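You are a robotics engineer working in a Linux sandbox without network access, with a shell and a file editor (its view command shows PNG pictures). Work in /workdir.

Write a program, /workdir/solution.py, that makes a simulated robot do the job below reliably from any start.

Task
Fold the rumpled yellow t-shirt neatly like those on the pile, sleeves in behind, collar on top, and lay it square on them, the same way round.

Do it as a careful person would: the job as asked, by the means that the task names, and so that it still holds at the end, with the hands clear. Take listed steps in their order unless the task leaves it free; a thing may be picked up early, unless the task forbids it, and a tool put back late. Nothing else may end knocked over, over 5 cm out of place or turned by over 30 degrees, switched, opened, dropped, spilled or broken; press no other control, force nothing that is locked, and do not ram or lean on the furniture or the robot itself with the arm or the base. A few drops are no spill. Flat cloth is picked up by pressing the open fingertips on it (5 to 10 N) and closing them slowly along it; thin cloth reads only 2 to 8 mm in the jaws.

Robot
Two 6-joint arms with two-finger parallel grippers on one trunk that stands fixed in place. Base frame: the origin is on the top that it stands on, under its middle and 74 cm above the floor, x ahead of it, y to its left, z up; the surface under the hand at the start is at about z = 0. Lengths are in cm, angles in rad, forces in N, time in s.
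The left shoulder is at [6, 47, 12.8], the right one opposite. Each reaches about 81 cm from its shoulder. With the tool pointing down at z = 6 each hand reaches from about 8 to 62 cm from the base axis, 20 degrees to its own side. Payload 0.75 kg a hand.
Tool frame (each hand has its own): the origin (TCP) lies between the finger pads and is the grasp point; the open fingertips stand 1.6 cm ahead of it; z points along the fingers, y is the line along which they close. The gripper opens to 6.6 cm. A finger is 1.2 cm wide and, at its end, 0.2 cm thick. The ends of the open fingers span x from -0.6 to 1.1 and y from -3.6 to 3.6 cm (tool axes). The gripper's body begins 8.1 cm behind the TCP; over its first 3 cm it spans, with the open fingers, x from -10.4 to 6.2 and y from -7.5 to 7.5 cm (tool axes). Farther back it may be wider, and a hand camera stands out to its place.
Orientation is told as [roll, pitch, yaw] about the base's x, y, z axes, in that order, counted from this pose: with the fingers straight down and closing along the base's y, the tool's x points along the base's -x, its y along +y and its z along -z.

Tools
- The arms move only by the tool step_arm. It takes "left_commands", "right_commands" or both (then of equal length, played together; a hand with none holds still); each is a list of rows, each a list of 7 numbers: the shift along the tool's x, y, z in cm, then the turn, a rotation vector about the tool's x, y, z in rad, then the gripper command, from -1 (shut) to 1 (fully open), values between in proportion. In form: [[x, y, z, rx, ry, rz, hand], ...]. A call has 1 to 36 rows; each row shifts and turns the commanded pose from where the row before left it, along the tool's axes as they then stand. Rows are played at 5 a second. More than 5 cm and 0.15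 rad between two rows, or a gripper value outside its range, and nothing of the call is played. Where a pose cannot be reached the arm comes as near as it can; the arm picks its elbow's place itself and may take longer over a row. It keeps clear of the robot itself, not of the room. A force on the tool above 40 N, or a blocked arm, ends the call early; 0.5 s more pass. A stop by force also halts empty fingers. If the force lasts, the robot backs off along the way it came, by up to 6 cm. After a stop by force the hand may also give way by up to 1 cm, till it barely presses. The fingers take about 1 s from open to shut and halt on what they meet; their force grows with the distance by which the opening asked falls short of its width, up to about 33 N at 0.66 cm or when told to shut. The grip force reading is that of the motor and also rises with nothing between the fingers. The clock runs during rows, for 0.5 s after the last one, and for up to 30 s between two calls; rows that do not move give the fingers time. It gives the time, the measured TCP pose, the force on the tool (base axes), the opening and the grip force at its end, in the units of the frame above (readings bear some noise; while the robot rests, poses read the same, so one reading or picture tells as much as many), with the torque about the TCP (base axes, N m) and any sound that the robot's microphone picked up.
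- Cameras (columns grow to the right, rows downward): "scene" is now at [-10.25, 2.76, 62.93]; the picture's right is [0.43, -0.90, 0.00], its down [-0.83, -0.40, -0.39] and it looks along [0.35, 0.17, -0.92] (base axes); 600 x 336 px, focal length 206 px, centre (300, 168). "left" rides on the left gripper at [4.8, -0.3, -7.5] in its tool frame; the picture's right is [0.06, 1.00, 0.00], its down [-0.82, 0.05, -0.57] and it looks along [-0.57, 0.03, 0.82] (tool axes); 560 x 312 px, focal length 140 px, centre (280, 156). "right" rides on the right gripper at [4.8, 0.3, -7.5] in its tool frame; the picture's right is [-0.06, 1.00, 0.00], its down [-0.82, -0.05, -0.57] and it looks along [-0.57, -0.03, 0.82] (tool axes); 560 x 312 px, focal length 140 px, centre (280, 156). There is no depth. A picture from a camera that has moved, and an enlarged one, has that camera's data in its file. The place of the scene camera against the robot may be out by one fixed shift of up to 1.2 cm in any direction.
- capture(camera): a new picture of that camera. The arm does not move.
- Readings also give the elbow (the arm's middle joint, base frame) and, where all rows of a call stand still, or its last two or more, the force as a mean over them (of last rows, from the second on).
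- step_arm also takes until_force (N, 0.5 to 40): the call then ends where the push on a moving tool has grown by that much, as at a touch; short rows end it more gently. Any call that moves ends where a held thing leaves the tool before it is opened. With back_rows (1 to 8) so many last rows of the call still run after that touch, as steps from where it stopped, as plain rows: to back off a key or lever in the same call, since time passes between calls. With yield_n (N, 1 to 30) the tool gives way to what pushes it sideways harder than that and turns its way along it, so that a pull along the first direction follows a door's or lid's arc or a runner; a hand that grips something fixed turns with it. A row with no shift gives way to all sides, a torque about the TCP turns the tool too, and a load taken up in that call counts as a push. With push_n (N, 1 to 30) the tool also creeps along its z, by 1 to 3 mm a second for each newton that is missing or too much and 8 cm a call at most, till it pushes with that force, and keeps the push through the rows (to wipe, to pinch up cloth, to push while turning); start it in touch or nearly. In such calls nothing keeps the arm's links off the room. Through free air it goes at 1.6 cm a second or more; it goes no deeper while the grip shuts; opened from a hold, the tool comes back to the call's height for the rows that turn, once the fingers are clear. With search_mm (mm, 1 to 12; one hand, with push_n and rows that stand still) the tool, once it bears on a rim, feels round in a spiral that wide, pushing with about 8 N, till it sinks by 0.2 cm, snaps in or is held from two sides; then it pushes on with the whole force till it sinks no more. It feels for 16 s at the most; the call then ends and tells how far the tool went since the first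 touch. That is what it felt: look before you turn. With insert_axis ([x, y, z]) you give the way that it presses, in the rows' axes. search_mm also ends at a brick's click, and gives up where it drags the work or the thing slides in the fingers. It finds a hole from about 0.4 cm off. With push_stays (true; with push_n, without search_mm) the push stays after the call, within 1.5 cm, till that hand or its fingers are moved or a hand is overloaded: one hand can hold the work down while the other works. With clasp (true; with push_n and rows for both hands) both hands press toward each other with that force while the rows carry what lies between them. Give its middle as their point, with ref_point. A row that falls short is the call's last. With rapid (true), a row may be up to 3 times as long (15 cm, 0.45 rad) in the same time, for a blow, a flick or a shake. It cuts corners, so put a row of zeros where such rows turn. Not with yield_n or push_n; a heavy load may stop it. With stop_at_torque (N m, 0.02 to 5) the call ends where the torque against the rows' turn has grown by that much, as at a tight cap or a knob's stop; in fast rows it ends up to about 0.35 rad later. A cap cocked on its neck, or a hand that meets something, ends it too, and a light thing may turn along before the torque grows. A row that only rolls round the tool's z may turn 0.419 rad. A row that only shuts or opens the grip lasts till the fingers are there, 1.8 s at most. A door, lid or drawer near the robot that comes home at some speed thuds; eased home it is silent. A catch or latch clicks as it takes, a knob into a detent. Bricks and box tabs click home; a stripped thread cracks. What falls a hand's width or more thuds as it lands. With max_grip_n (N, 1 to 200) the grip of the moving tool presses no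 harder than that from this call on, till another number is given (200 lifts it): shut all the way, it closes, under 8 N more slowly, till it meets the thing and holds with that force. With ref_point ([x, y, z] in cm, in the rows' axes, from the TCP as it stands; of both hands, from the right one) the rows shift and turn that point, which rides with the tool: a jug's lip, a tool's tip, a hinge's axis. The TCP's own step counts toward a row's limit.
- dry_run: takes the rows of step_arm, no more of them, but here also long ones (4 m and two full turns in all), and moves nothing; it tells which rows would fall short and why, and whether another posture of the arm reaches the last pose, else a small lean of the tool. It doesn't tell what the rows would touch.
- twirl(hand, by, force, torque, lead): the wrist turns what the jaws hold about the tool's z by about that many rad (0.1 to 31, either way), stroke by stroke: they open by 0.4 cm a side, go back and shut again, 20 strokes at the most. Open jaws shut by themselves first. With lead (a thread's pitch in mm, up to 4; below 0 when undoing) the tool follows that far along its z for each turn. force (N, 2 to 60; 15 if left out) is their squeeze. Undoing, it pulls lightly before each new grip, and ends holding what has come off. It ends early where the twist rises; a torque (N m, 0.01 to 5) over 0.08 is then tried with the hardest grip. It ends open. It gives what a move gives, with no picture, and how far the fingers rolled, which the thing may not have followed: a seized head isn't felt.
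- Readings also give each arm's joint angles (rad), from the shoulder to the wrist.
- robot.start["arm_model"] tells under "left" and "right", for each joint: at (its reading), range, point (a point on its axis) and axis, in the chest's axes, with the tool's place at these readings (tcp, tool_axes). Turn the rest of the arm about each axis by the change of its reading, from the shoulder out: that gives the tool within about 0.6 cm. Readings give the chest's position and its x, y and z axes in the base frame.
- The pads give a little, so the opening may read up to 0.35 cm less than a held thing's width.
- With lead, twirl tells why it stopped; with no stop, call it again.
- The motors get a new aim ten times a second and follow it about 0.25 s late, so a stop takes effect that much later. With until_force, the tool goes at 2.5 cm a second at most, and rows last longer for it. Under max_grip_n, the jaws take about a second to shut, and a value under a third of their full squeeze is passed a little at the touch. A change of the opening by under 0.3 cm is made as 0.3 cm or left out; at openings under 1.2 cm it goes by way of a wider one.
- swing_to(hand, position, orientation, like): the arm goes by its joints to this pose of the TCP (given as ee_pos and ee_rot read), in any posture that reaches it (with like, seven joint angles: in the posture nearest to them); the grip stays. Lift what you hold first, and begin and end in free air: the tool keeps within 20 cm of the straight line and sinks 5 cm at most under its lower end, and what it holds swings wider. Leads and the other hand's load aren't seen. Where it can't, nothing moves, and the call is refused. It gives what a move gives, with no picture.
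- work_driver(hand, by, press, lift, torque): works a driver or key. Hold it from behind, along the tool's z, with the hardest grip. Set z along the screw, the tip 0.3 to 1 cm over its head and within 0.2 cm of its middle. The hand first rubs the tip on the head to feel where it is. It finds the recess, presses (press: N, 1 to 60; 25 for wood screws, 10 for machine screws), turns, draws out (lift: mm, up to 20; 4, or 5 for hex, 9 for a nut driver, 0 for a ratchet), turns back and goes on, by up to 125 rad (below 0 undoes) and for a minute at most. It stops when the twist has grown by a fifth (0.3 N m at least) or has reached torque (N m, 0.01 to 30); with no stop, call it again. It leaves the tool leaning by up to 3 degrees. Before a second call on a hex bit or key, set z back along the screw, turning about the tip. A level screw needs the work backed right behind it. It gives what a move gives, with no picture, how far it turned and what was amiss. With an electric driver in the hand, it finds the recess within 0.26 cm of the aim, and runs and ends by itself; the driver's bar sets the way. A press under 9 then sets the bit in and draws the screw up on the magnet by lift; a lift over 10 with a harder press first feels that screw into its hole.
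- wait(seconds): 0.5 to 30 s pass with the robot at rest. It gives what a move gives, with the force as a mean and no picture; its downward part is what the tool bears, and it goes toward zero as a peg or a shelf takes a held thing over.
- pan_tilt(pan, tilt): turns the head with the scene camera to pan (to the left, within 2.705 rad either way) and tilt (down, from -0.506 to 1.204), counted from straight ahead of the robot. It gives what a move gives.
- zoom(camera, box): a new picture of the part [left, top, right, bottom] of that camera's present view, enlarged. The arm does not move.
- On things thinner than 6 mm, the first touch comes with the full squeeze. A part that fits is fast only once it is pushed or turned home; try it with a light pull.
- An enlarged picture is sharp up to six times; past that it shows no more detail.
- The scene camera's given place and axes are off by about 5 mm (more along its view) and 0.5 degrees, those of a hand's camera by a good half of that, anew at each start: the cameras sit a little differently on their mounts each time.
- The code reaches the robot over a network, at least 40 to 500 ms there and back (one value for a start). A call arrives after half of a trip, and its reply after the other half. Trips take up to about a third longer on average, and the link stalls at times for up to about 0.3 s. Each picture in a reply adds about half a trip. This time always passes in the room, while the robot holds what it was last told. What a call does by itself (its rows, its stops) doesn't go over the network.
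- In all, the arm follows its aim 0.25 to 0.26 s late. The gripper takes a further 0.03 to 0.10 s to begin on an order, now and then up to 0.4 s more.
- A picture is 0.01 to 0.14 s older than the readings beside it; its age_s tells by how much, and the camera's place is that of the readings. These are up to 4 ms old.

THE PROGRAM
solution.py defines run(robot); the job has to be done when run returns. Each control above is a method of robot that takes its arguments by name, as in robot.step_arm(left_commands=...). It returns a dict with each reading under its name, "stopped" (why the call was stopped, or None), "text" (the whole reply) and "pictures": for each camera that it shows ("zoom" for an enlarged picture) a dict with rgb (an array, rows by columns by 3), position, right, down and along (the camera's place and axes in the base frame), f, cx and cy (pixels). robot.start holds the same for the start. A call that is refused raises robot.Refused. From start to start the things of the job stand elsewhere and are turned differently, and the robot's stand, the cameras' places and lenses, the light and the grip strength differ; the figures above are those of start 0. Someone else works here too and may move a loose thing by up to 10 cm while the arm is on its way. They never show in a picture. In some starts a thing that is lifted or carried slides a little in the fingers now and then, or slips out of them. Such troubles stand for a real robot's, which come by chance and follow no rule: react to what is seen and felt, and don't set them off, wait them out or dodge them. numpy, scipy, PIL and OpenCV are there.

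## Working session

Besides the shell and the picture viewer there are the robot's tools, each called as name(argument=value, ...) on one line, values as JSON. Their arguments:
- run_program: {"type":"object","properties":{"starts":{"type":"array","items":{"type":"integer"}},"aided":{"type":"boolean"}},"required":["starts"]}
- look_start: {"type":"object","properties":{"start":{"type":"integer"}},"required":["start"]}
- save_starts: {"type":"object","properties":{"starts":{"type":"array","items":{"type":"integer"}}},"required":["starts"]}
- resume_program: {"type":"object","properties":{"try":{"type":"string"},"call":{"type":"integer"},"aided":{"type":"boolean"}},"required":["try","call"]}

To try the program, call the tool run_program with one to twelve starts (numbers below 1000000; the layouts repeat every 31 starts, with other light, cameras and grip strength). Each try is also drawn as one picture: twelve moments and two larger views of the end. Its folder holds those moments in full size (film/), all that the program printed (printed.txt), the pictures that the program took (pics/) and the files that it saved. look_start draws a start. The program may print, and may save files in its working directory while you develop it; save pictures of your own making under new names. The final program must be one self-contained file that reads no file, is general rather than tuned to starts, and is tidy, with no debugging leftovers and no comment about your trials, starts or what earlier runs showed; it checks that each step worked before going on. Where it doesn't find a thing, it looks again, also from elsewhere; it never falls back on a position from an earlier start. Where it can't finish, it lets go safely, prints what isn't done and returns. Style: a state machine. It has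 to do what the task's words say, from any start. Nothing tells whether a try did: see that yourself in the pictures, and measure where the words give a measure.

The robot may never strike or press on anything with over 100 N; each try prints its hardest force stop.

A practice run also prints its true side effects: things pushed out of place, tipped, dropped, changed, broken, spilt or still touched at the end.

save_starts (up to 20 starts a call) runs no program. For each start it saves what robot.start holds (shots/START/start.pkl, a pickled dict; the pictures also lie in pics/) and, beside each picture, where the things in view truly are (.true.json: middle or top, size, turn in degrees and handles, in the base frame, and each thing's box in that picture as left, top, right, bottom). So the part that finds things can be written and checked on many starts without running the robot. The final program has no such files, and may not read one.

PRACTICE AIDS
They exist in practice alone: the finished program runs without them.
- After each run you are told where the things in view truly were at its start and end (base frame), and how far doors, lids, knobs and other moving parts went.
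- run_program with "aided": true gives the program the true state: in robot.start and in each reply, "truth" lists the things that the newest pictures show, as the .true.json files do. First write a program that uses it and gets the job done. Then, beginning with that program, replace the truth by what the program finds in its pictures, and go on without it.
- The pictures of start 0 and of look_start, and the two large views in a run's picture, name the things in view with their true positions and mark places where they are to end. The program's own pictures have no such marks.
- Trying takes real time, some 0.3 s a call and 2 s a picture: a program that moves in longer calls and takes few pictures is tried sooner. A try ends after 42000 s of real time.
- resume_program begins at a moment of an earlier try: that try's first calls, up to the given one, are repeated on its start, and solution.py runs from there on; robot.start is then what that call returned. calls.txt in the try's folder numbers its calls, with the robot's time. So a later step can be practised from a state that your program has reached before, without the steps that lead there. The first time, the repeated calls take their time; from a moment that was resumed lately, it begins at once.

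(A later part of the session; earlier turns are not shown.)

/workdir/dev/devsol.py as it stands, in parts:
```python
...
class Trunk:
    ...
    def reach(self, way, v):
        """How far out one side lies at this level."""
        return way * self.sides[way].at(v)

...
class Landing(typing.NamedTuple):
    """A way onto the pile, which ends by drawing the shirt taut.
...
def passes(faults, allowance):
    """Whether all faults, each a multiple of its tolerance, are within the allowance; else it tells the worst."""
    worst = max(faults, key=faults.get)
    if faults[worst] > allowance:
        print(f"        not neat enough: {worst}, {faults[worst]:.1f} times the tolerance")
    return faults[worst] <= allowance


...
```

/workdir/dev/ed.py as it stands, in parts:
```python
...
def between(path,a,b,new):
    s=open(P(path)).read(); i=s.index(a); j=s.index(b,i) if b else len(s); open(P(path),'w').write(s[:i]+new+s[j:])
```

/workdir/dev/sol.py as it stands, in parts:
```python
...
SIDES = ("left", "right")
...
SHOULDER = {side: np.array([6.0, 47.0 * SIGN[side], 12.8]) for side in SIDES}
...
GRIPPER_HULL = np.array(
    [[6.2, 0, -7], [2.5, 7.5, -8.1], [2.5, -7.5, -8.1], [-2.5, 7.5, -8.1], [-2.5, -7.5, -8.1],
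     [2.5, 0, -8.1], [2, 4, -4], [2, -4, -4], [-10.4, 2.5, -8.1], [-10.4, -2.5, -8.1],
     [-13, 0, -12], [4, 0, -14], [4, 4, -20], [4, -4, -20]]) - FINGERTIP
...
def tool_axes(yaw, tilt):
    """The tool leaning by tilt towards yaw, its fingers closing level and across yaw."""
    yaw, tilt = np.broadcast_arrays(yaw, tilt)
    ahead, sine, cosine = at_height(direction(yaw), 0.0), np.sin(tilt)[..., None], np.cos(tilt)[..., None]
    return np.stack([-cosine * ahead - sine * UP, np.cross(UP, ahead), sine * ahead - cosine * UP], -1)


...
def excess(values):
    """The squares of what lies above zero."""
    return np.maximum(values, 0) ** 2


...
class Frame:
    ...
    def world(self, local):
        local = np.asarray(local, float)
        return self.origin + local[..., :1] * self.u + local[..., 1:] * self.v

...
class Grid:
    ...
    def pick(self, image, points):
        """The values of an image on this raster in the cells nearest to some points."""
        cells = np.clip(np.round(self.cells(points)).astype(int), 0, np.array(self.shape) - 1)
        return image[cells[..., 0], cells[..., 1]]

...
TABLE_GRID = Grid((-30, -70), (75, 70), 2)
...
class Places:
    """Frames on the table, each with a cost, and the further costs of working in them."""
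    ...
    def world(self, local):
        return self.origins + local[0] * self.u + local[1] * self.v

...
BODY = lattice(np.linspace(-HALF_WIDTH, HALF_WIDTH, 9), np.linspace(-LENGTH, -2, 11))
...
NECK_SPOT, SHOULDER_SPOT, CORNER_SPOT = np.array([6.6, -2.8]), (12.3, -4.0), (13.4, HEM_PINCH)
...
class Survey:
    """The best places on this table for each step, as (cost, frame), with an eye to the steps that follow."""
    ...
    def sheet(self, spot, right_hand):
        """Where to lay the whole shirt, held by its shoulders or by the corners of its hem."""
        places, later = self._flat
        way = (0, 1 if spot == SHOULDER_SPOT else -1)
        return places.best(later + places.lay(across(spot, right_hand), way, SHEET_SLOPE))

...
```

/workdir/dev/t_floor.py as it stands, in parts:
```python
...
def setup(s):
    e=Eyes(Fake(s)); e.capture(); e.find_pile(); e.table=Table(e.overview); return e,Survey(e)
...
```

View /workdir/view/a.png

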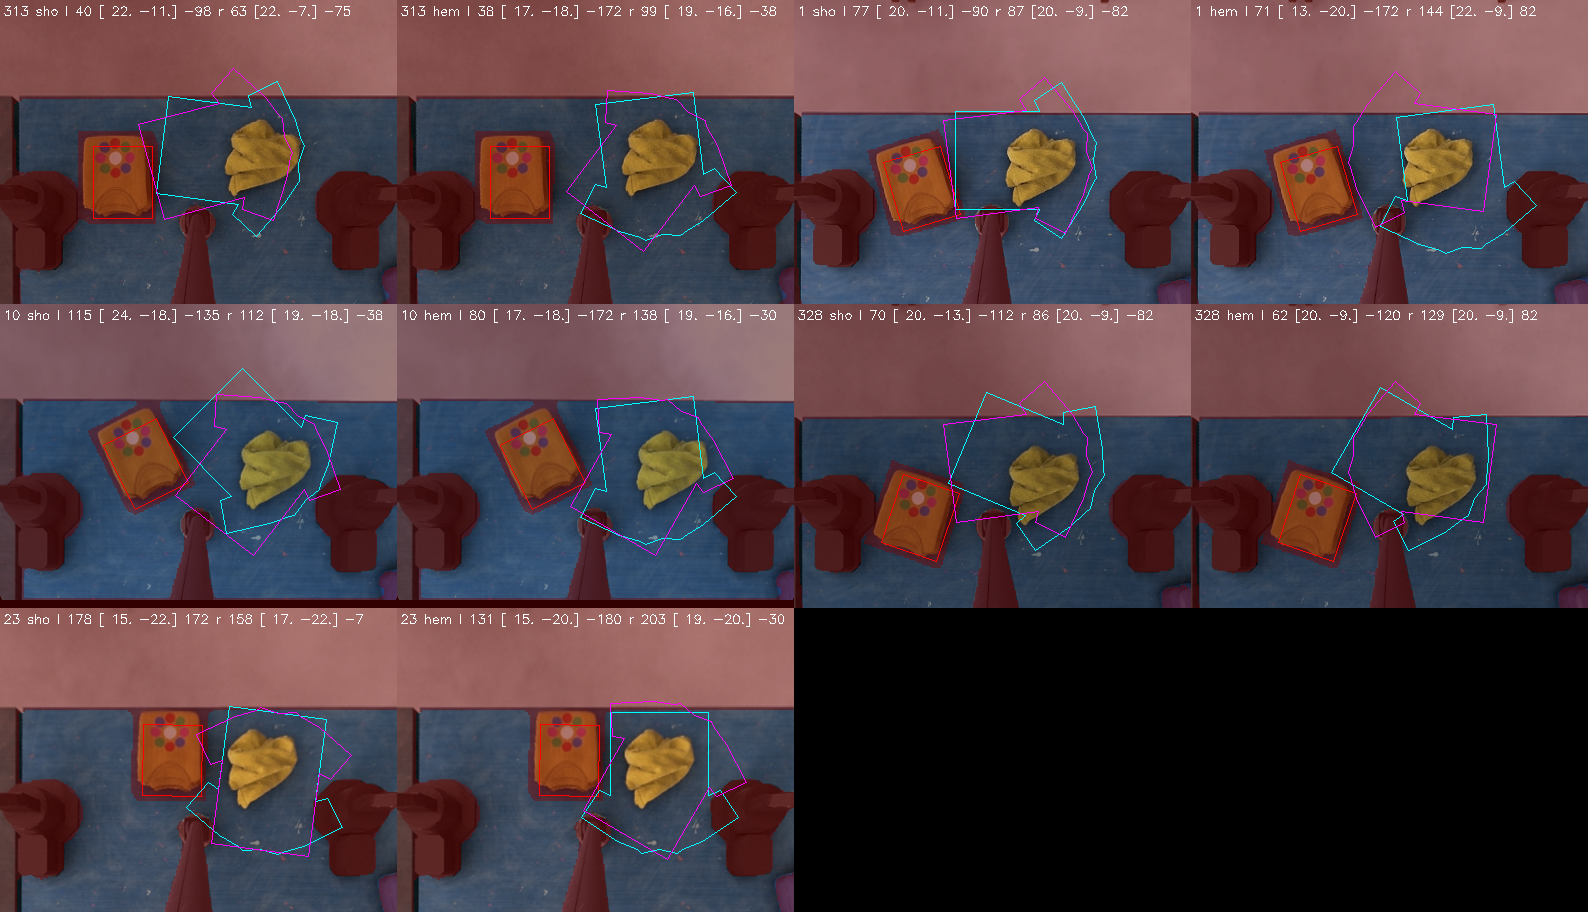

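```bash
cd /workdir; ls shots | tr '\n' ' '; cat > dev/t_over.py <<'E'
import sys; sys.path.insert(0,'/workdir/dev')
from t_floor import *
for s in map(int,sys.argv[1].split(',')):
    try: e,sv=setup(s)
    except Exception as x: print(s,x); continue
    for w,slack in((.018,0),(.3,1.5)):
        Places.overhang=lambda self,*spots: sum(w*excess(TABLE_GRID.pick(self.floor.edge,self.world(spot))-slack) for spot in spots)
        sv.__dict__.pop('_flat',None); Survey.sheet.cache_clear(); t=''
        for name,spot in(('sho',SHOULDER_SPOT),('hem',CORNER_SPOT)):
            t+=' |'+name
            for h in SIDES:
                c2,G=sv.sheet(spot,h); t+=' %s %3.0f (%3.0f %3.0f) %4.0f o%2.0f'%(h[0],c2,*G.world((0,-21)),math.degrees(G.angle),max(0,TABLE_GRID.pick(sv.floor.edge,G.world(BODY)).max()))
        print('%3d'%s,t)
E
(python dev/t_over.py 0,1,2,3,4,5,6,7,8,9,10,11,12,13,14,15 > /tmp/o1.txt & python dev/t_over.py 16,17,18,19,20,21,22,23,24,25,26,27,28,29,30 > /tmp/o2.txt; wait); cat /tmp/o1.txt /tmp/o2.txt
```

```text
0 1 10 11 12 13 14 15 16 17 18 19 2 20 21 22 23 24 25 26 27 28 29 3 30 4 5 6 7 8 9   0  |sho l  18 ( 35  22)  150 o 0 r  29 ( 29  20)    7 o 0 |hem l  22 ( 41  18)  150 o 3 r  25 ( 39  18)  -15 o 0
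  0  |sho l  18 ( 35  22)  150 o 0 r  29 ( 29  20)    7 o 0 |hem l  22 ( 41  18)  150 o 3 r  25 ( 39  18)  -15 o 0
  1  |sho l  57 ( 22 -15) -120 o11 r  86 ( 20  -9)  -82 o 3 |hem l  61 ( 22 -13) -128 o13 r 137 ( 22  -9)   82 o 5
  1  |sho l  76 ( 20 -11)  -90 o 1 r  86 ( 20  -9)  -82 o 3 |hem l  70 ( 13 -20) -172 o 3 r 144 ( 22  -9)   82 o 5
  2  |sho l   6 ( 31  14)  158 o 0 r   6 ( 37  14)    0 o 0 |hem l   7 ( 37  14)  142 o 0 r   6 ( 33  12)    0 o 0
  2  |sho l   6 ( 31  14)  158 o 0 r   6 ( 37  14)    0 o 0 |hem l   7 ( 39  14)  142 o 2 r   6 ( 33  12)    0 o 0
3 list index out of range
4 list index out of range
  5  |sho l   3 ( 31  12)  158 o 0 r   4 ( 37  12)    0 o 0 |hem l   4 ( 37  10)  142 o 0 r   4 ( 31  12)    0 o 0
  5  |sho l   3 ( 31  12)  158 o 0 r   4 ( 37  12)    0 o 0 |hem l   4 ( 37  10)  142 o 0 r   4 ( 31  12)    0 o 0
6 list index out of range
7 list index out of range
8 list index out of range
9 list index out of range
 10  |sho l  84 ( 26 -18) -135 o12 r 112 ( 19 -18)  -38 o 3 |hem l  80 ( 17 -18) -172 o 1 r 138 ( 19 -16)  -30 o 2
 10  |sho l 119 ( 19 -18) -172 o 3 r 112 ( 19 -18)  -38 o 3 |hem l  80 ( 17 -18) -172 o 1 r 138 ( 19 -16)  -30 o 2
11 list index out of range
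12 list index out of range
 13  |sho l   2 ( 29   4)  172 o 0 r   2 ( 37   2)    0 o 0 |hem l   2 ( 33   4)  172 o 0 r   2 ( 33   4)    0 o 0
 13  |sho l   2 ( 29   4)  172 o 0 r   2 ( 37   2)    0 o 0 |hem l   2 ( 33   4)  172 o 0 r   2 ( 33   4)    0 o 0
14 list index out of range
15 list index out of range
16 list index out of range
17 list index out of range
 18  |sho l  56 ( 22 -11) -105 o 9 r  81 ( 20  -7)  -82 o 5 |hem l  46 ( 22  -7) -112 o11 r 108 ( 24   1) -112 o13
 18  |sho l  76 ( 18  -9)  -90 o 1 r  86 ( 20  -7)  -82 o 5 |hem l  80 ( 18  -9) -112 o 7 r 124 ( 20  -9)   82 o 4
 19  |sho l   3 ( 29  12)  172 o 0 r   5 ( 32   4)  -45 o 0 |hem l   4 ( 32   4)  135 o 1 r   3 ( 31   6)    0 o 0
 19  |sho l   3 ( 29  12)  172 o 0 r   5 ( 32   4)  -45 o 0 |hem l   4 ( 32   4)  135 o 1 r   3 ( 31   6)    0 o 0
20 list index out of range
21 list index out of range
22 list index out of range
 23  |sho l 178 ( 15 -22)  172 o 1 r 158 ( 17 -22)   -7 o 0 |hem l 131 ( 15 -20) -180 o 0 r 202 ( 19 -20)  -30 o 4
 23  |sho l 178 ( 15 -22)  172 o 1 r 158 ( 17 -22)   -7 o 0 |hem l 131 ( 15 -20) -180 o 0 r 203 ( 19 -20)  -30 o 4
24 list index out of range
 25  |sho l   3 ( 31  12)  158 o 0 r   4 ( 35  12)    0 o 0 |hem l   5 ( 33  10)  172 o 0 r   3 ( 31  12)    0 o 0
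 25  |sho l   3 ( 31  12)  158 o 0 r   4 ( 35  12)    0 o 0 |hem l   5 ( 33  10)  172 o 0 r   3 ( 31  12)    0 o 0
26 list index out of range
27 list index out of range
 28  |sho l   8 ( 33  16)  158 o 0 r  10 ( 37  16)    0 o 0 |hem l   9 ( 39  14)  142 o 4 r   9 ( 35  14)   -7 o 0
 28  |sho l   8 ( 33  16)  158 o 0 r  10 ( 37  16)    0 o 0 |hem l   9 ( 37  16)  142 o 2 r   9 ( 35  14)   -7 o 0
29 list index out of range
 30  |sho l   6 ( 31  14)  150 o 0 r   7 ( 33  16)    7 o 0 |hem l   7 ( 29  16) -172 o 0 r   6 ( 31  12)    0 o 0
 30  |sho l   6 ( 31  14)  150 o 0 r   7 ( 33  16)    7 o 0 |hem l   7 ( 29  16) -172 o 0 r   6 ( 31  12)    0 o 0
```

```bash
cd /workdir; grep -h "meet the robot's body\|own\b.*body" runs/03[2-5]*/log.txt | wc -l; grep -l "meet the robot's body" runs/03[2-5]*/log.txt; cat > dev/t_body.py <<'E'
import sys; sys.path.insert(0,'/workdir/dev')
from t_floor import *
import re,glob
for f in sorted(glob.glob('/workdir/runs/03[3-5]*/log.txt')):
    L=open(f).read().split('\n'); last=-9
    for i,l in enumerate(L):
        if "meet the robot's body" in l:
            if i-last>1:
                j=i
                while 'plan [' not in L[j] and j>0: j-=1
                k=i
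                while 'TEXT' in L[k]: k+=1
                print(f.split('/')[-2],l.strip()[:150]); print('     ',L[j].strip()[:200]); print('     ',L[k].strip()[:140]); print('     ',L[k+1].strip()[:160])
            last=i
def d(side,tip,yaw,tilt):
    A=tool_axes(math.radians(yaw),math.radians(tilt)); H=np.array(tip)+(A@GRIPPER_HULL.T).T
    r=np.linalg.norm(H[:,:2]-SHOULDER[side][:2],axis=1); k=r.argmin(); print(tip,yaw,tilt,'min r %.1f at z %.1f'%(r[k],H[k,2]),k)
d('right',(7.3,-32.9,4.9),-35,10); d('right',(0,-34,.3),58,10); d('right',(4,-30,.3),77,0)
E
python dev/t_body.py
```

```text
92
runs/033_start167/log.txt
runs/034_start328/log.txt
runs/035_start344/log.txt
runs/035_start351/log.txt
033_start167 TEXT 40 left hand out of reach, approached as far as the arm can: row 2 (row 2: the arm would meet the robot's body; short by 0.4 cm and 0.0 rad)
      plan [40.5, 6.7] 2.0 [([37.0, 6.0], 0)] {'r': [(109, 50), (46, 48), (46, 24)], 'l': [(-12, 15), (-76, 24), (-76, 12)]} 0.2s
      press r r=68 tilt=50 z2.3 F4>z-0.1 F6>z-0.1 F10>z-0.1 F12>z-0.1 F12>z-0.1 F10 e[-0.5  0.4] W0.22>z0.1 F-5 e[-0.7 -0.5] W0.22 20s
      press l r=19 tilt=15 z2.9 F4>z0.9 F4>z0.9 F4>z0.9 F3>z0.8 F3>z0.7 F2 e[0.2 0.4] W0.31>z3.1 F-6 e[-0.2  0.7] W0.31 20s
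034_start328 TEXT 158 left hand out of reach, approached as far as the arm can: row 4 (row 4: the arm would meet the robot's body; short by 0.4 cm and 0.017 rad)
      plan [0.0, 8.0, 12.0, 24.0] 36.0 droop 0.53 [16.0] {'l': ['sw12/0', '41/-15/-0', '32/-30/-12', '32/15/-6'], 'r': ['sw24/0', '41/-30/-6', '50/15/6', '32/-0/-6']} 3.0s
      SETBACK [163] 275s/5173 l [ 2.7 21.7 25.5] w0.60 q[ 2.6 -0.5  2.3 -1.1  1.6 -0.2] | r [ 7.3  8.3 23.8] w0.47 q[1.4 0.2 1.6 0.7 0.7 3.1]
      setback: a hand fell short of its pose
035_start344 TEXT 125 right hand out of reach, approached as far as the arm can: row 2 (row 2: the arm would meet the robot's body; short by 0.7 cm and 0.0 rad)
      plan [51.1, 51.1] 0.6 ['right', ([27.0, -25.0], -60)] {'r': [(145, 20), (105, 84), (45, 12)]} 0.3s
      press r r=18 tilt=20 z3.2 F4>z1.2 F4>z1.2 F4>z1.2 F4>z1.2 F4>z1.1 F1 e[ 0.  -0.5] W0.00>z3.5 F-5 e[-0.7 -0.9] W0.00>z5.5 F-5>z3.5 F4>z1.3 F5
      carry [175] 261s/4207 r [10.1  5.  52.1] lag[ 0.3  0.4 -1.4] w0.24 q[ 1.2  0.   1.1  1.   0.9 -0.8]
035_start351 TEXT 53 right hand out of reach, approached as far as the arm can: row 11 (row 11: the arm would meet the robot's body; short by 2.0 cm and 0.0 rad)
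      plan [123.9, 224.8] 5.3 [([26.0, -18.0], -135)] {'l': [(-163, 50), (-110, 60), (-110, 48)], 'r': [(-35, 10), (8, 72), (8, 0)]} 0.3s
      press l r=58 tilt=50 z2.3 F2 10s
      press r r=14 tilt=10 z4.9 F2 10s
035_start351 TEXT 68 right hand out of reach, approached as far as the arm can: row 9 (row 9: the arm would meet the robot's body; short by 2.2 cm and 0.0 rad)
      plan [126.0, 223.4] 5.4 [([26.0, -18.0], -135)] {'l': [(-103, 10), (-71, 48), (-71, 36)], 'r': [(-35, 10), (7, 72), (7, 0)]} 0.4s
      press l r=58 tilt=10 z2.2 F2>z1.0 F1 10s
      press r r=14 tilt=10 z5.3 F3>z5.3 F4 10s
035_start351 TEXT 196 right hand out of reach, approached as far as the arm can: row 2 (row 2: the arm would meet the robot's body; short by 1.1 cm and 0.0 rad)
      plan [100.2, 305.7] 1.9 [([26.0, -18.0], -135)] {'l': [(-88, 35), (-81, 60), (-81, 36)], 'r': [(-19, 0), (-2, 72), (-2, 0)]} 0.5s
      press l r=68 tilt=35 z3.6 F3>z0.2 F6>z0.2 F11>z0.2 F11>z0.2 F12 19s
      press r r=16 tilt=0 z3.3 F2>z2.3 F3>z2.3 F4>z2.3 F3>z2.3 F3 19s
035_start351 TEXT 219 right hand out of reach, approached as far as the arm can: row 1 (row 1: the arm would meet the robot's body; short by 0.3 cm and 0.0 rad)
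      plan [120.8, 97.2] 0.3 ['right', ([25.0, -27.0], -60)] {'r': [(63, 10), (63, 72), (43, 12)]} 0.2s
      press r r=13 tilt=10 z3.0 F2>z1.9 F3>z1.9 F3>z1.8 F3>z1.8 F3>z1.6 F1 e[-0.2 -0. ] W0.00>z4.2 F-6 e[-0.4 -0.5] W0.00>z5.0 F-5>z3.0 F3>z1.6 F4
      carry [248] 411s/5763 r [ 8.   3.  52.2] lag[ 0.2  0.4 -1.3] w0.42 q[ 1.5 -0.   1.   0.1  0.9  0.4]
(7.3, -32.9, 4.9) -35 10 min r 7.7 at z 14.9 4
(0, -34, 0.3) 58 10 min r 6.0 at z 9.5 2
(4, -30, 0.3) 77 0 min r 11.7 at z 8.9 0
```

```bash
cd /workdir; cat > dev/fanvs.py <<'E'
import re,sys,glob
for run in sys.argv[1].split(','):
  for d in sorted(glob.glob('/workdir/runs/%s_start*'%run)):
    try: L=open(d+'/log.txt').read().split('\n')
    except: continue
    s=int(d.split('start')[-1])
    idx=[i for i,l in enumerate(L) if re.match(r' *\d+ s  [a-z_]+$',l)]+[len(L)]
    for p,a,b in zip(idx,idx[1:],idx[2:]):
        if L[a].split()[-1]!='fold_sides' or not L[p].split()[-1].startswith('lay_by'): continue
        pl=[x for x in L[a:b] if 'plan [' in x]
        if not pl: continue
        way=int(re.search(r'\] \S+ \[(-?1),',pl[0])[1])
        S={int(m[1]):m[2] for x in L[p:a] if (m:=re.search(r'side (-?1): (.*)',x))}
        o=[re.search(r'hem\(r (\S+) s (\S+)\) side-1\((\S+)\.\.(\S+) r \S+ b ([\d.]+).*?side1\((\S+)\.\.(\S+) r \S+ b ([\d.]+).*wr (\d+)',x) for x in L[a:b] if 'look area' in x]
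        if not o or not o[0]: continue
        v=list(map(float,o[0].groups())); T={-1:v[2:5],1:v[5:8]}
        nn=[x.strip()[17:40] for x in L[a:b] if 'not neat' in x]
        sh=lambda t: re.sub(r'len |side|hem|print|shoulder|[rs] ','',t)
        print(run,s,L[p].split()[-1][7:10],'N',sh(S.get(way,'')),'| F',sh(S.get(-way,'')),'=> near %.1f far %.1f hemW %.1f b %.1f %.1f'%(T[way][0],T[-way][0],T[1][1]+T[-1][1],T[way][2],T[-way][2]),nn)
E
python dev/fanvs.py 033,034,035
```

```text
034 314 sho N 0.64 41.7 (0.07 0.01) (0.10 0.06)  0.0 w0  -2.8 | F 0.65 41.7 (0.05 -0.02) (0.07 0.02)  0.2 w0  -1.2 => near 7.5 far 8.4 hemW 15.4 b 1.0 0.3 ['slant of the hem, 1.5 t']
034 316 sho N 0.83 41.2 (0.08 -0.03) (0.11 0.03)  1.6 w7  -1.2 | F 0.89 41.2 (0.18 -0.05) (0.18 -0.02)  1.8 w8  -2.2 => near 6.8 far 12.1 hemW 16.5 b 0.3 0.2 ['collar off centre, 1.9 ']
034 316 hem N 1.16 42.3 (0.11 -0.06) (0.06 0.13)  1.9 w2  -0.2 | F 0.70 42.0 (0.28 -0.01) (0.09 0.08)  1.1 w1  -1.1 => near 9.6 far 7.3 hemW 14.6 b 1.0 0.4 ['slant of the hem, 2.2 t']
034 319 sho N 0.36 42.6 (0.05 -0.07) (0.10 0.02)  0.4 w0  -2.2 | F 0.39 42.5 (0.07 -0.03) (0.09 0.04)  -0.1 w0  -1.7 => near 8.5 far 7.6 hemW 14.9 b 1.2 0.4 ['width at the collar, 1.']
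034 322 sho N 0.51 42.0 (0.10 -0.03) (0.12 -0.02)  0.1 w3  -2.0 | F 0.50 42.0 (0.05 0.02) (0.05 -0.01)  -0.1 w3  -1.7 => near 8.3 far 8.2 hemW 15.5 b 1.9 0.4 ['left crease, 1.1 times ']
034 326 sho N 0.84 41.2 (0.12 -0.08) (0.13 0.01)  -0.3 w2  -2.9 | F 0.83 41.2 (0.12 -0.07) (0.12 -0.01)  -0.4 w2  -1.6 => near 8.4 far 8.2 hemW 12.4 b 1.5 0.3 []
034 327 sho N 0.25 42.9 (0.17 -0.05) (0.11 -0.02)  0.3 w0  -2.4 | F 0.17 42.8 (0.07 -0.00) (0.11 0.02)  -0.0 w1  -2.3 => near 8.4 far 8.7 hemW 13.8 b 3.8 0.5 ['left crease, 2.3 times ']
034 328 sho N 1.06 41.7 (0.78 0.12) (0.30 0.21)  -1.1 w18  -3.4 | F no 42.1 (0.05 -0.03) (0.09 -0.03)  -1.8 w23  0.9 => near 8.8 far 8.1 hemW 14.9 b 2.0 0.8 []
034 330 sho N 0.66 41.7 (0.11 0.05) (0.08 -0.01)  -0.8 w16  -2.7 | F no 41.7 (0.06 -0.00) (0.07 -0.06)  -0.7 w17  -0.4 => near 7.9 far 9.2 hemW 12.7 b 0.6 1.0 []
034 332 sho N 0.52 41.9 (0.07 0.02) (0.17 -0.07)  0.3 w8  -2.0 | F 0.51 42.0 (0.09 -0.02) (0.20 -0.07)  0.5 w8  -1.9 => near 7.5 far 9.7 hemW 14.4 b 0.1 0.2 ['slant of the hem, 1.2 t']
034 337 sho N 0.67 41.8 (0.23 -0.06) (0.53 -0.03)  0.4 w2  -2.1 | F 0.61 41.7 (0.11 0.00) (0.05 -0.00)  0.3 w2  -1.9 => near 9.9 far 9.5 hemW 16.6 b 0.3 0.2 []
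035 344 sho N 0.51 42.1 (0.16 -0.08) (0.02 -0.06)  0.9 w5  -2.4 | F no 42.1 (0.68 0.13) (0.05 0.05)  2.0 w6  -1.5 => near 9.0 far 9.3 hemW 14.9 b 2.1 0.1 ['slant of the hem, 1.4 t']
035 345 sho N 0.77 41.4 (0.07 -0.05) (0.10 0.08)  0.3 w2  -1.8 | F 0.75 41.4 (0.16 -0.06) (0.11 0.04)  0.5 w1  -1.7 => near 6.9 far 11.2 hemW 17.1 b 0.8 0.3 ['collar off centre, 1.4 ']
035 345 hem N 1.38 41.8 (0.15 -0.04) (0.04 0.07)  -0.6 w35  -0.9 | F 1.54 41.8 (0.32 0.06) (0.24 0.03)  -1.5 w39  -1.7 => near 8.0 far 9.9 hemW 16.1 b 1.0 0.2 []
035 345 hem N 0.86 41.7 (0.14 -0.02) (0.08 -0.02)  -1.5 w0  -2.3 | F no 41.7 (0.12 -0.03) (0.18 0.01)  -1.8 w0  -1.5 => near 8.3 far 8.3 hemW 16.4 b 1.5 0.3 []
035 347 hem N 0.74 41.4 (0.06 0.01) (0.09 -0.06)  0.8 w0  -1.9 | F 0.87 41.3 (0.19 -0.07) (0.11 -0.01)  1.5 w1  -2.0 => near 8.6 far 9.1 hemW 16.3 b 0.6 0.2 []
035 347 hem N 0.54 42.5 (0.08 0.02) (0.09 0.02)  -0.9 w2  -2.6 | F 0.39 42.6 (0.06 -0.02) (0.15 0.02)  -0.2 w3  -1.7 => near 8.1 far 9.1 hemW 15.8 b 0.8 0.1 []
035 349 hem N 0.47 42.8 (0.11 0.03) (0.14 0.05)  0.2 w12  -2.5 | F 0.42 42.8 (0.08 -0.04) (0.09 0.02)  -0.0 w11  -1.8 => near 9.0 far 8.8 hemW 16.1 b 0.7 0.1 []
035 356 sho N 0.40 42.2 (0.08 -0.02) (0.07 -0.03)  0.3 w1  -2.4 | F 0.37 42.3 (0.05 0.06) (0.05 -0.05)  -0.1 w0  -1.8 => near 8.5 far 8.3 hemW 16.3 b 1.4 0.2 []
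035 358 sho N 0.84 41.2 (0.09 -0.04) (0.17 0.02)  -0.1 w0  -2.3 | F 0.83 41.2 (0.12 -0.09) (0.06 0.03)  0.2 w0  -1.6 => near 9.8 far 8.9 hemW 15.8 b 0.2 0.1 []
035 358 hem N 0.96 40.9 (0.19 -0.03) (0.21 0.10)  1.2 w14  -1.1 | F no 40.8 (0.14 0.02) (0.10 -0.01)  0.9 w14  0.1 => near 10.6 far 11.2 hemW 17.5 b 0.5 0.2 ['width at the collar, 1.']
035 358 hem N 0.91 41.5 (0.46 -0.04) (0.67 0.06)  -1.6 w8  -1.2 | F no 41.5 (0.13 0.13) (0.12 -0.11)  -1.6 w8  0.2 => near 11.7 far 8.0 hemW 17.4 b 2.7 0.3 ['right crease, 1.6 times']
035 361 hem N 1.05 40.7 (0.07 0.02) (0.38 -0.07)  -0.2 w0  -2.3 | F 0.88 41.1 (0.06 -0.05) (0.35 0.04)  0.2 w0  -2.2 => near 8.3 far 10.6 hemW 16.2 b 0.2 0.2 []
035 361 hem N 0.88 41.1 (0.11 0.02) (0.18 0.06)  0.4 w8  -3.0 | F 0.84 41.2 (0.07 0.00) (0.12 0.10)  0.7 w8  -1.1 => near 8.4 far 9.7 hemW 15.4 b 0.4 0.3 []
035 363 sho N 0.32 42.5 (0.07 0.02) (0.10 -0.03)  -0.4 w0  -1.9 | F 0.23 42.6 (0.08 -0.03) (0.16 0.01)  -0.0 w0  -2.8 => near 10.1 far 6.6 hemW 14.6 b 1.1 0.1 ['collar off centre, 1.3 ']
035 367 sho N 0.53 41.9 (0.06 0.04) (0.08 -0.05)  -0.2 w3  -2.4 | F 0.57 41.8 (0.08 0.01) (0.16 -0.08)  0.2 w4  -2.0 => near 9.0 far 9.3 hemW 15.9 b 0.8 0.1 []
035 370 sho N 0.44 42.7 (0.07 0.05) (0.10 -0.01)  -0.0 w5  -1.6 | F 0.29 42.7 (0.07 -0.01) (0.07 -0.04)  -0.0 w5  -1.9 => near 9.0 far 8.4 hemW 15.8 b 0.8 0.1 []
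```

```bash
cd /workdir; cat > /tmp/e36.py <<'E'
import sys; sys.path.insert(0,'/workdir/dev')
from ed import *
J,H,S,P='src/i_job.py','src/g_hands.py','src/h_survey.py','src/f_plan.py'
between(J,'class Landing(typing.NamedTuple):','def passes(','''class Landing(typing.NamedTuple):
    """A way onto the pile; a shorter run and an aim off the pile's middle spare reach."""

    cost: float
    run: float
    miss: float


''')
E
cat dev/ed.py; grep -n "landing\|LANDINGS\|hang\b" dev/devsol.py dev/spy.py dev/variants.py dev/build.py | cut -c1-200; cat dev/build.py; cat dev/variants.py | head -40
```

```text
import os
P=lambda p: os.path.join('/workdir',p)
def sub(path,a,b,cnt=1):
    s=open(P(path)).read(); assert a in s,(path,a); open(P(path),'w').write(s.replace(a,b,cnt))
def between(path,a,b,new):
    s=open(P(path)).read(); i=s.index(a); j=s.index(b,i) if b else len(s); open(P(path),'w').write(s[:i]+new+s[j:])
dev/devsol.py:1034:    rolls on about the crease and pitches by up to droop as the cloth comes to hang, but it keeps the
dev/devsol.py:1148:    """Ways on which two hands lift cloth from their pinches into a hang."""
dev/devsol.py:1155:    """Two legs: from the pinches up into a hang, and from there down along a profile to the ends."""
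dev/devsol.py:1455:    def overhang(self, *spots):
dev/devsol.py:1456:        """The cost in each frame of having these spots hang over the table's edge and pull the shirt askew."""
dev/devsol.py:1481:        overhang = TABLE_GRID.pick(self.floor.edge, self.world(spot + (2 * np.sign(spot[0]), 0)))
dev/devsol.py:1482:        return excess(0.8 - TABLE_GRID.pick(self.floor.things, beside).min(0)) + 5 * excess(overhang + 1.5) + self.firm(spot)
dev/devsol.py:1593:        return places, later + places.firm((-8, 0), (8, 0)) + places.overhang(*BODY)
dev/devsol.py:1656:    longest_hang: float
dev/devsol.py:1687:    LANDINGS = (Landing(0, 20.0, 1.0, -0.1, 0.0), Landing(8, 16.0, 0.82, 0.4, 0.0),
dev/devsol.py:2142:    def _onto_pile(self, starts, hang, landing):
dev/devsol.py:2146:        aim = pile.moved((landing.miss * np.sign(pile.local(far)[0]), (trunk.top + trunk.length) / 2 - hang - landing.draw))
dev/devsol.py:2148:                            PACKET_SLOPE * (landing.run, hang / PACKET_HANG) + (0, self.RELEASE_HEIGHT))
dev/devsol.py:2154:        for landing in self.LANDINGS:
dev/devsol.py:2155:            hang = min(trunk.top + trunk.length - GRIP_FROM_FOLD, landing.longest_hang)
dev/devsol.py:2156:            grips = self._edge_grips(trunk.top - hang)
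dev/devsol.py:2158:            heights = np.linspace(4, hang + self.RELEASE_HEIGHT - 1.3, 3)
dev/devsol.py:2161:            legs = [rise, *self._onto_pile({side: way[-1] for side, way in rise.items()}, hang, landing)]
dev/devsol.py:2162:            options.append((landing.cost, (grips, legs, self.survey.edge_of, self.DROOP * landing.run), hang))
dev/devsol.py:2167:        plan, hang = self._plan_transfer()
dev/devsol.py:2180:            options = [(landing.cost, (aims, self._onto_pile(starts, hang, landing), self.survey.edge_of,
dev/devsol.py:2181:                                       self.DROOP * landing.run, plan.seats)) for landing in self.LANDINGS]
dev/devsol.py:2214:                "turn": abs(mark.angle - frame.angle) / 0.2, "overhang": room.distance(sight.silhouette.outline).max() / 2.2,
import glob,sys
s=''.join(open(f).read() for f in sorted(glob.glob('/workdir/src/*.py')))
open('/workdir/dev/sol.py','w').write(s)
d=s+''.join(open('/workdir/dev/'+f).read() for f in('layer.py','puppet.py','variants.py'))
open('/workdir/dev/devsol.py','w').write(d)
if 'dev' in sys.argv: open('/workdir/solution.py','w').write(d)
if 'final' in sys.argv: open('/workdir/solution.py','w').write(s)


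BASE = dict(air=0, verbose=1, WALL_CLOCK_LIMIT=7000, FRESH_START=60, cut=7700)
VAR = {}
```

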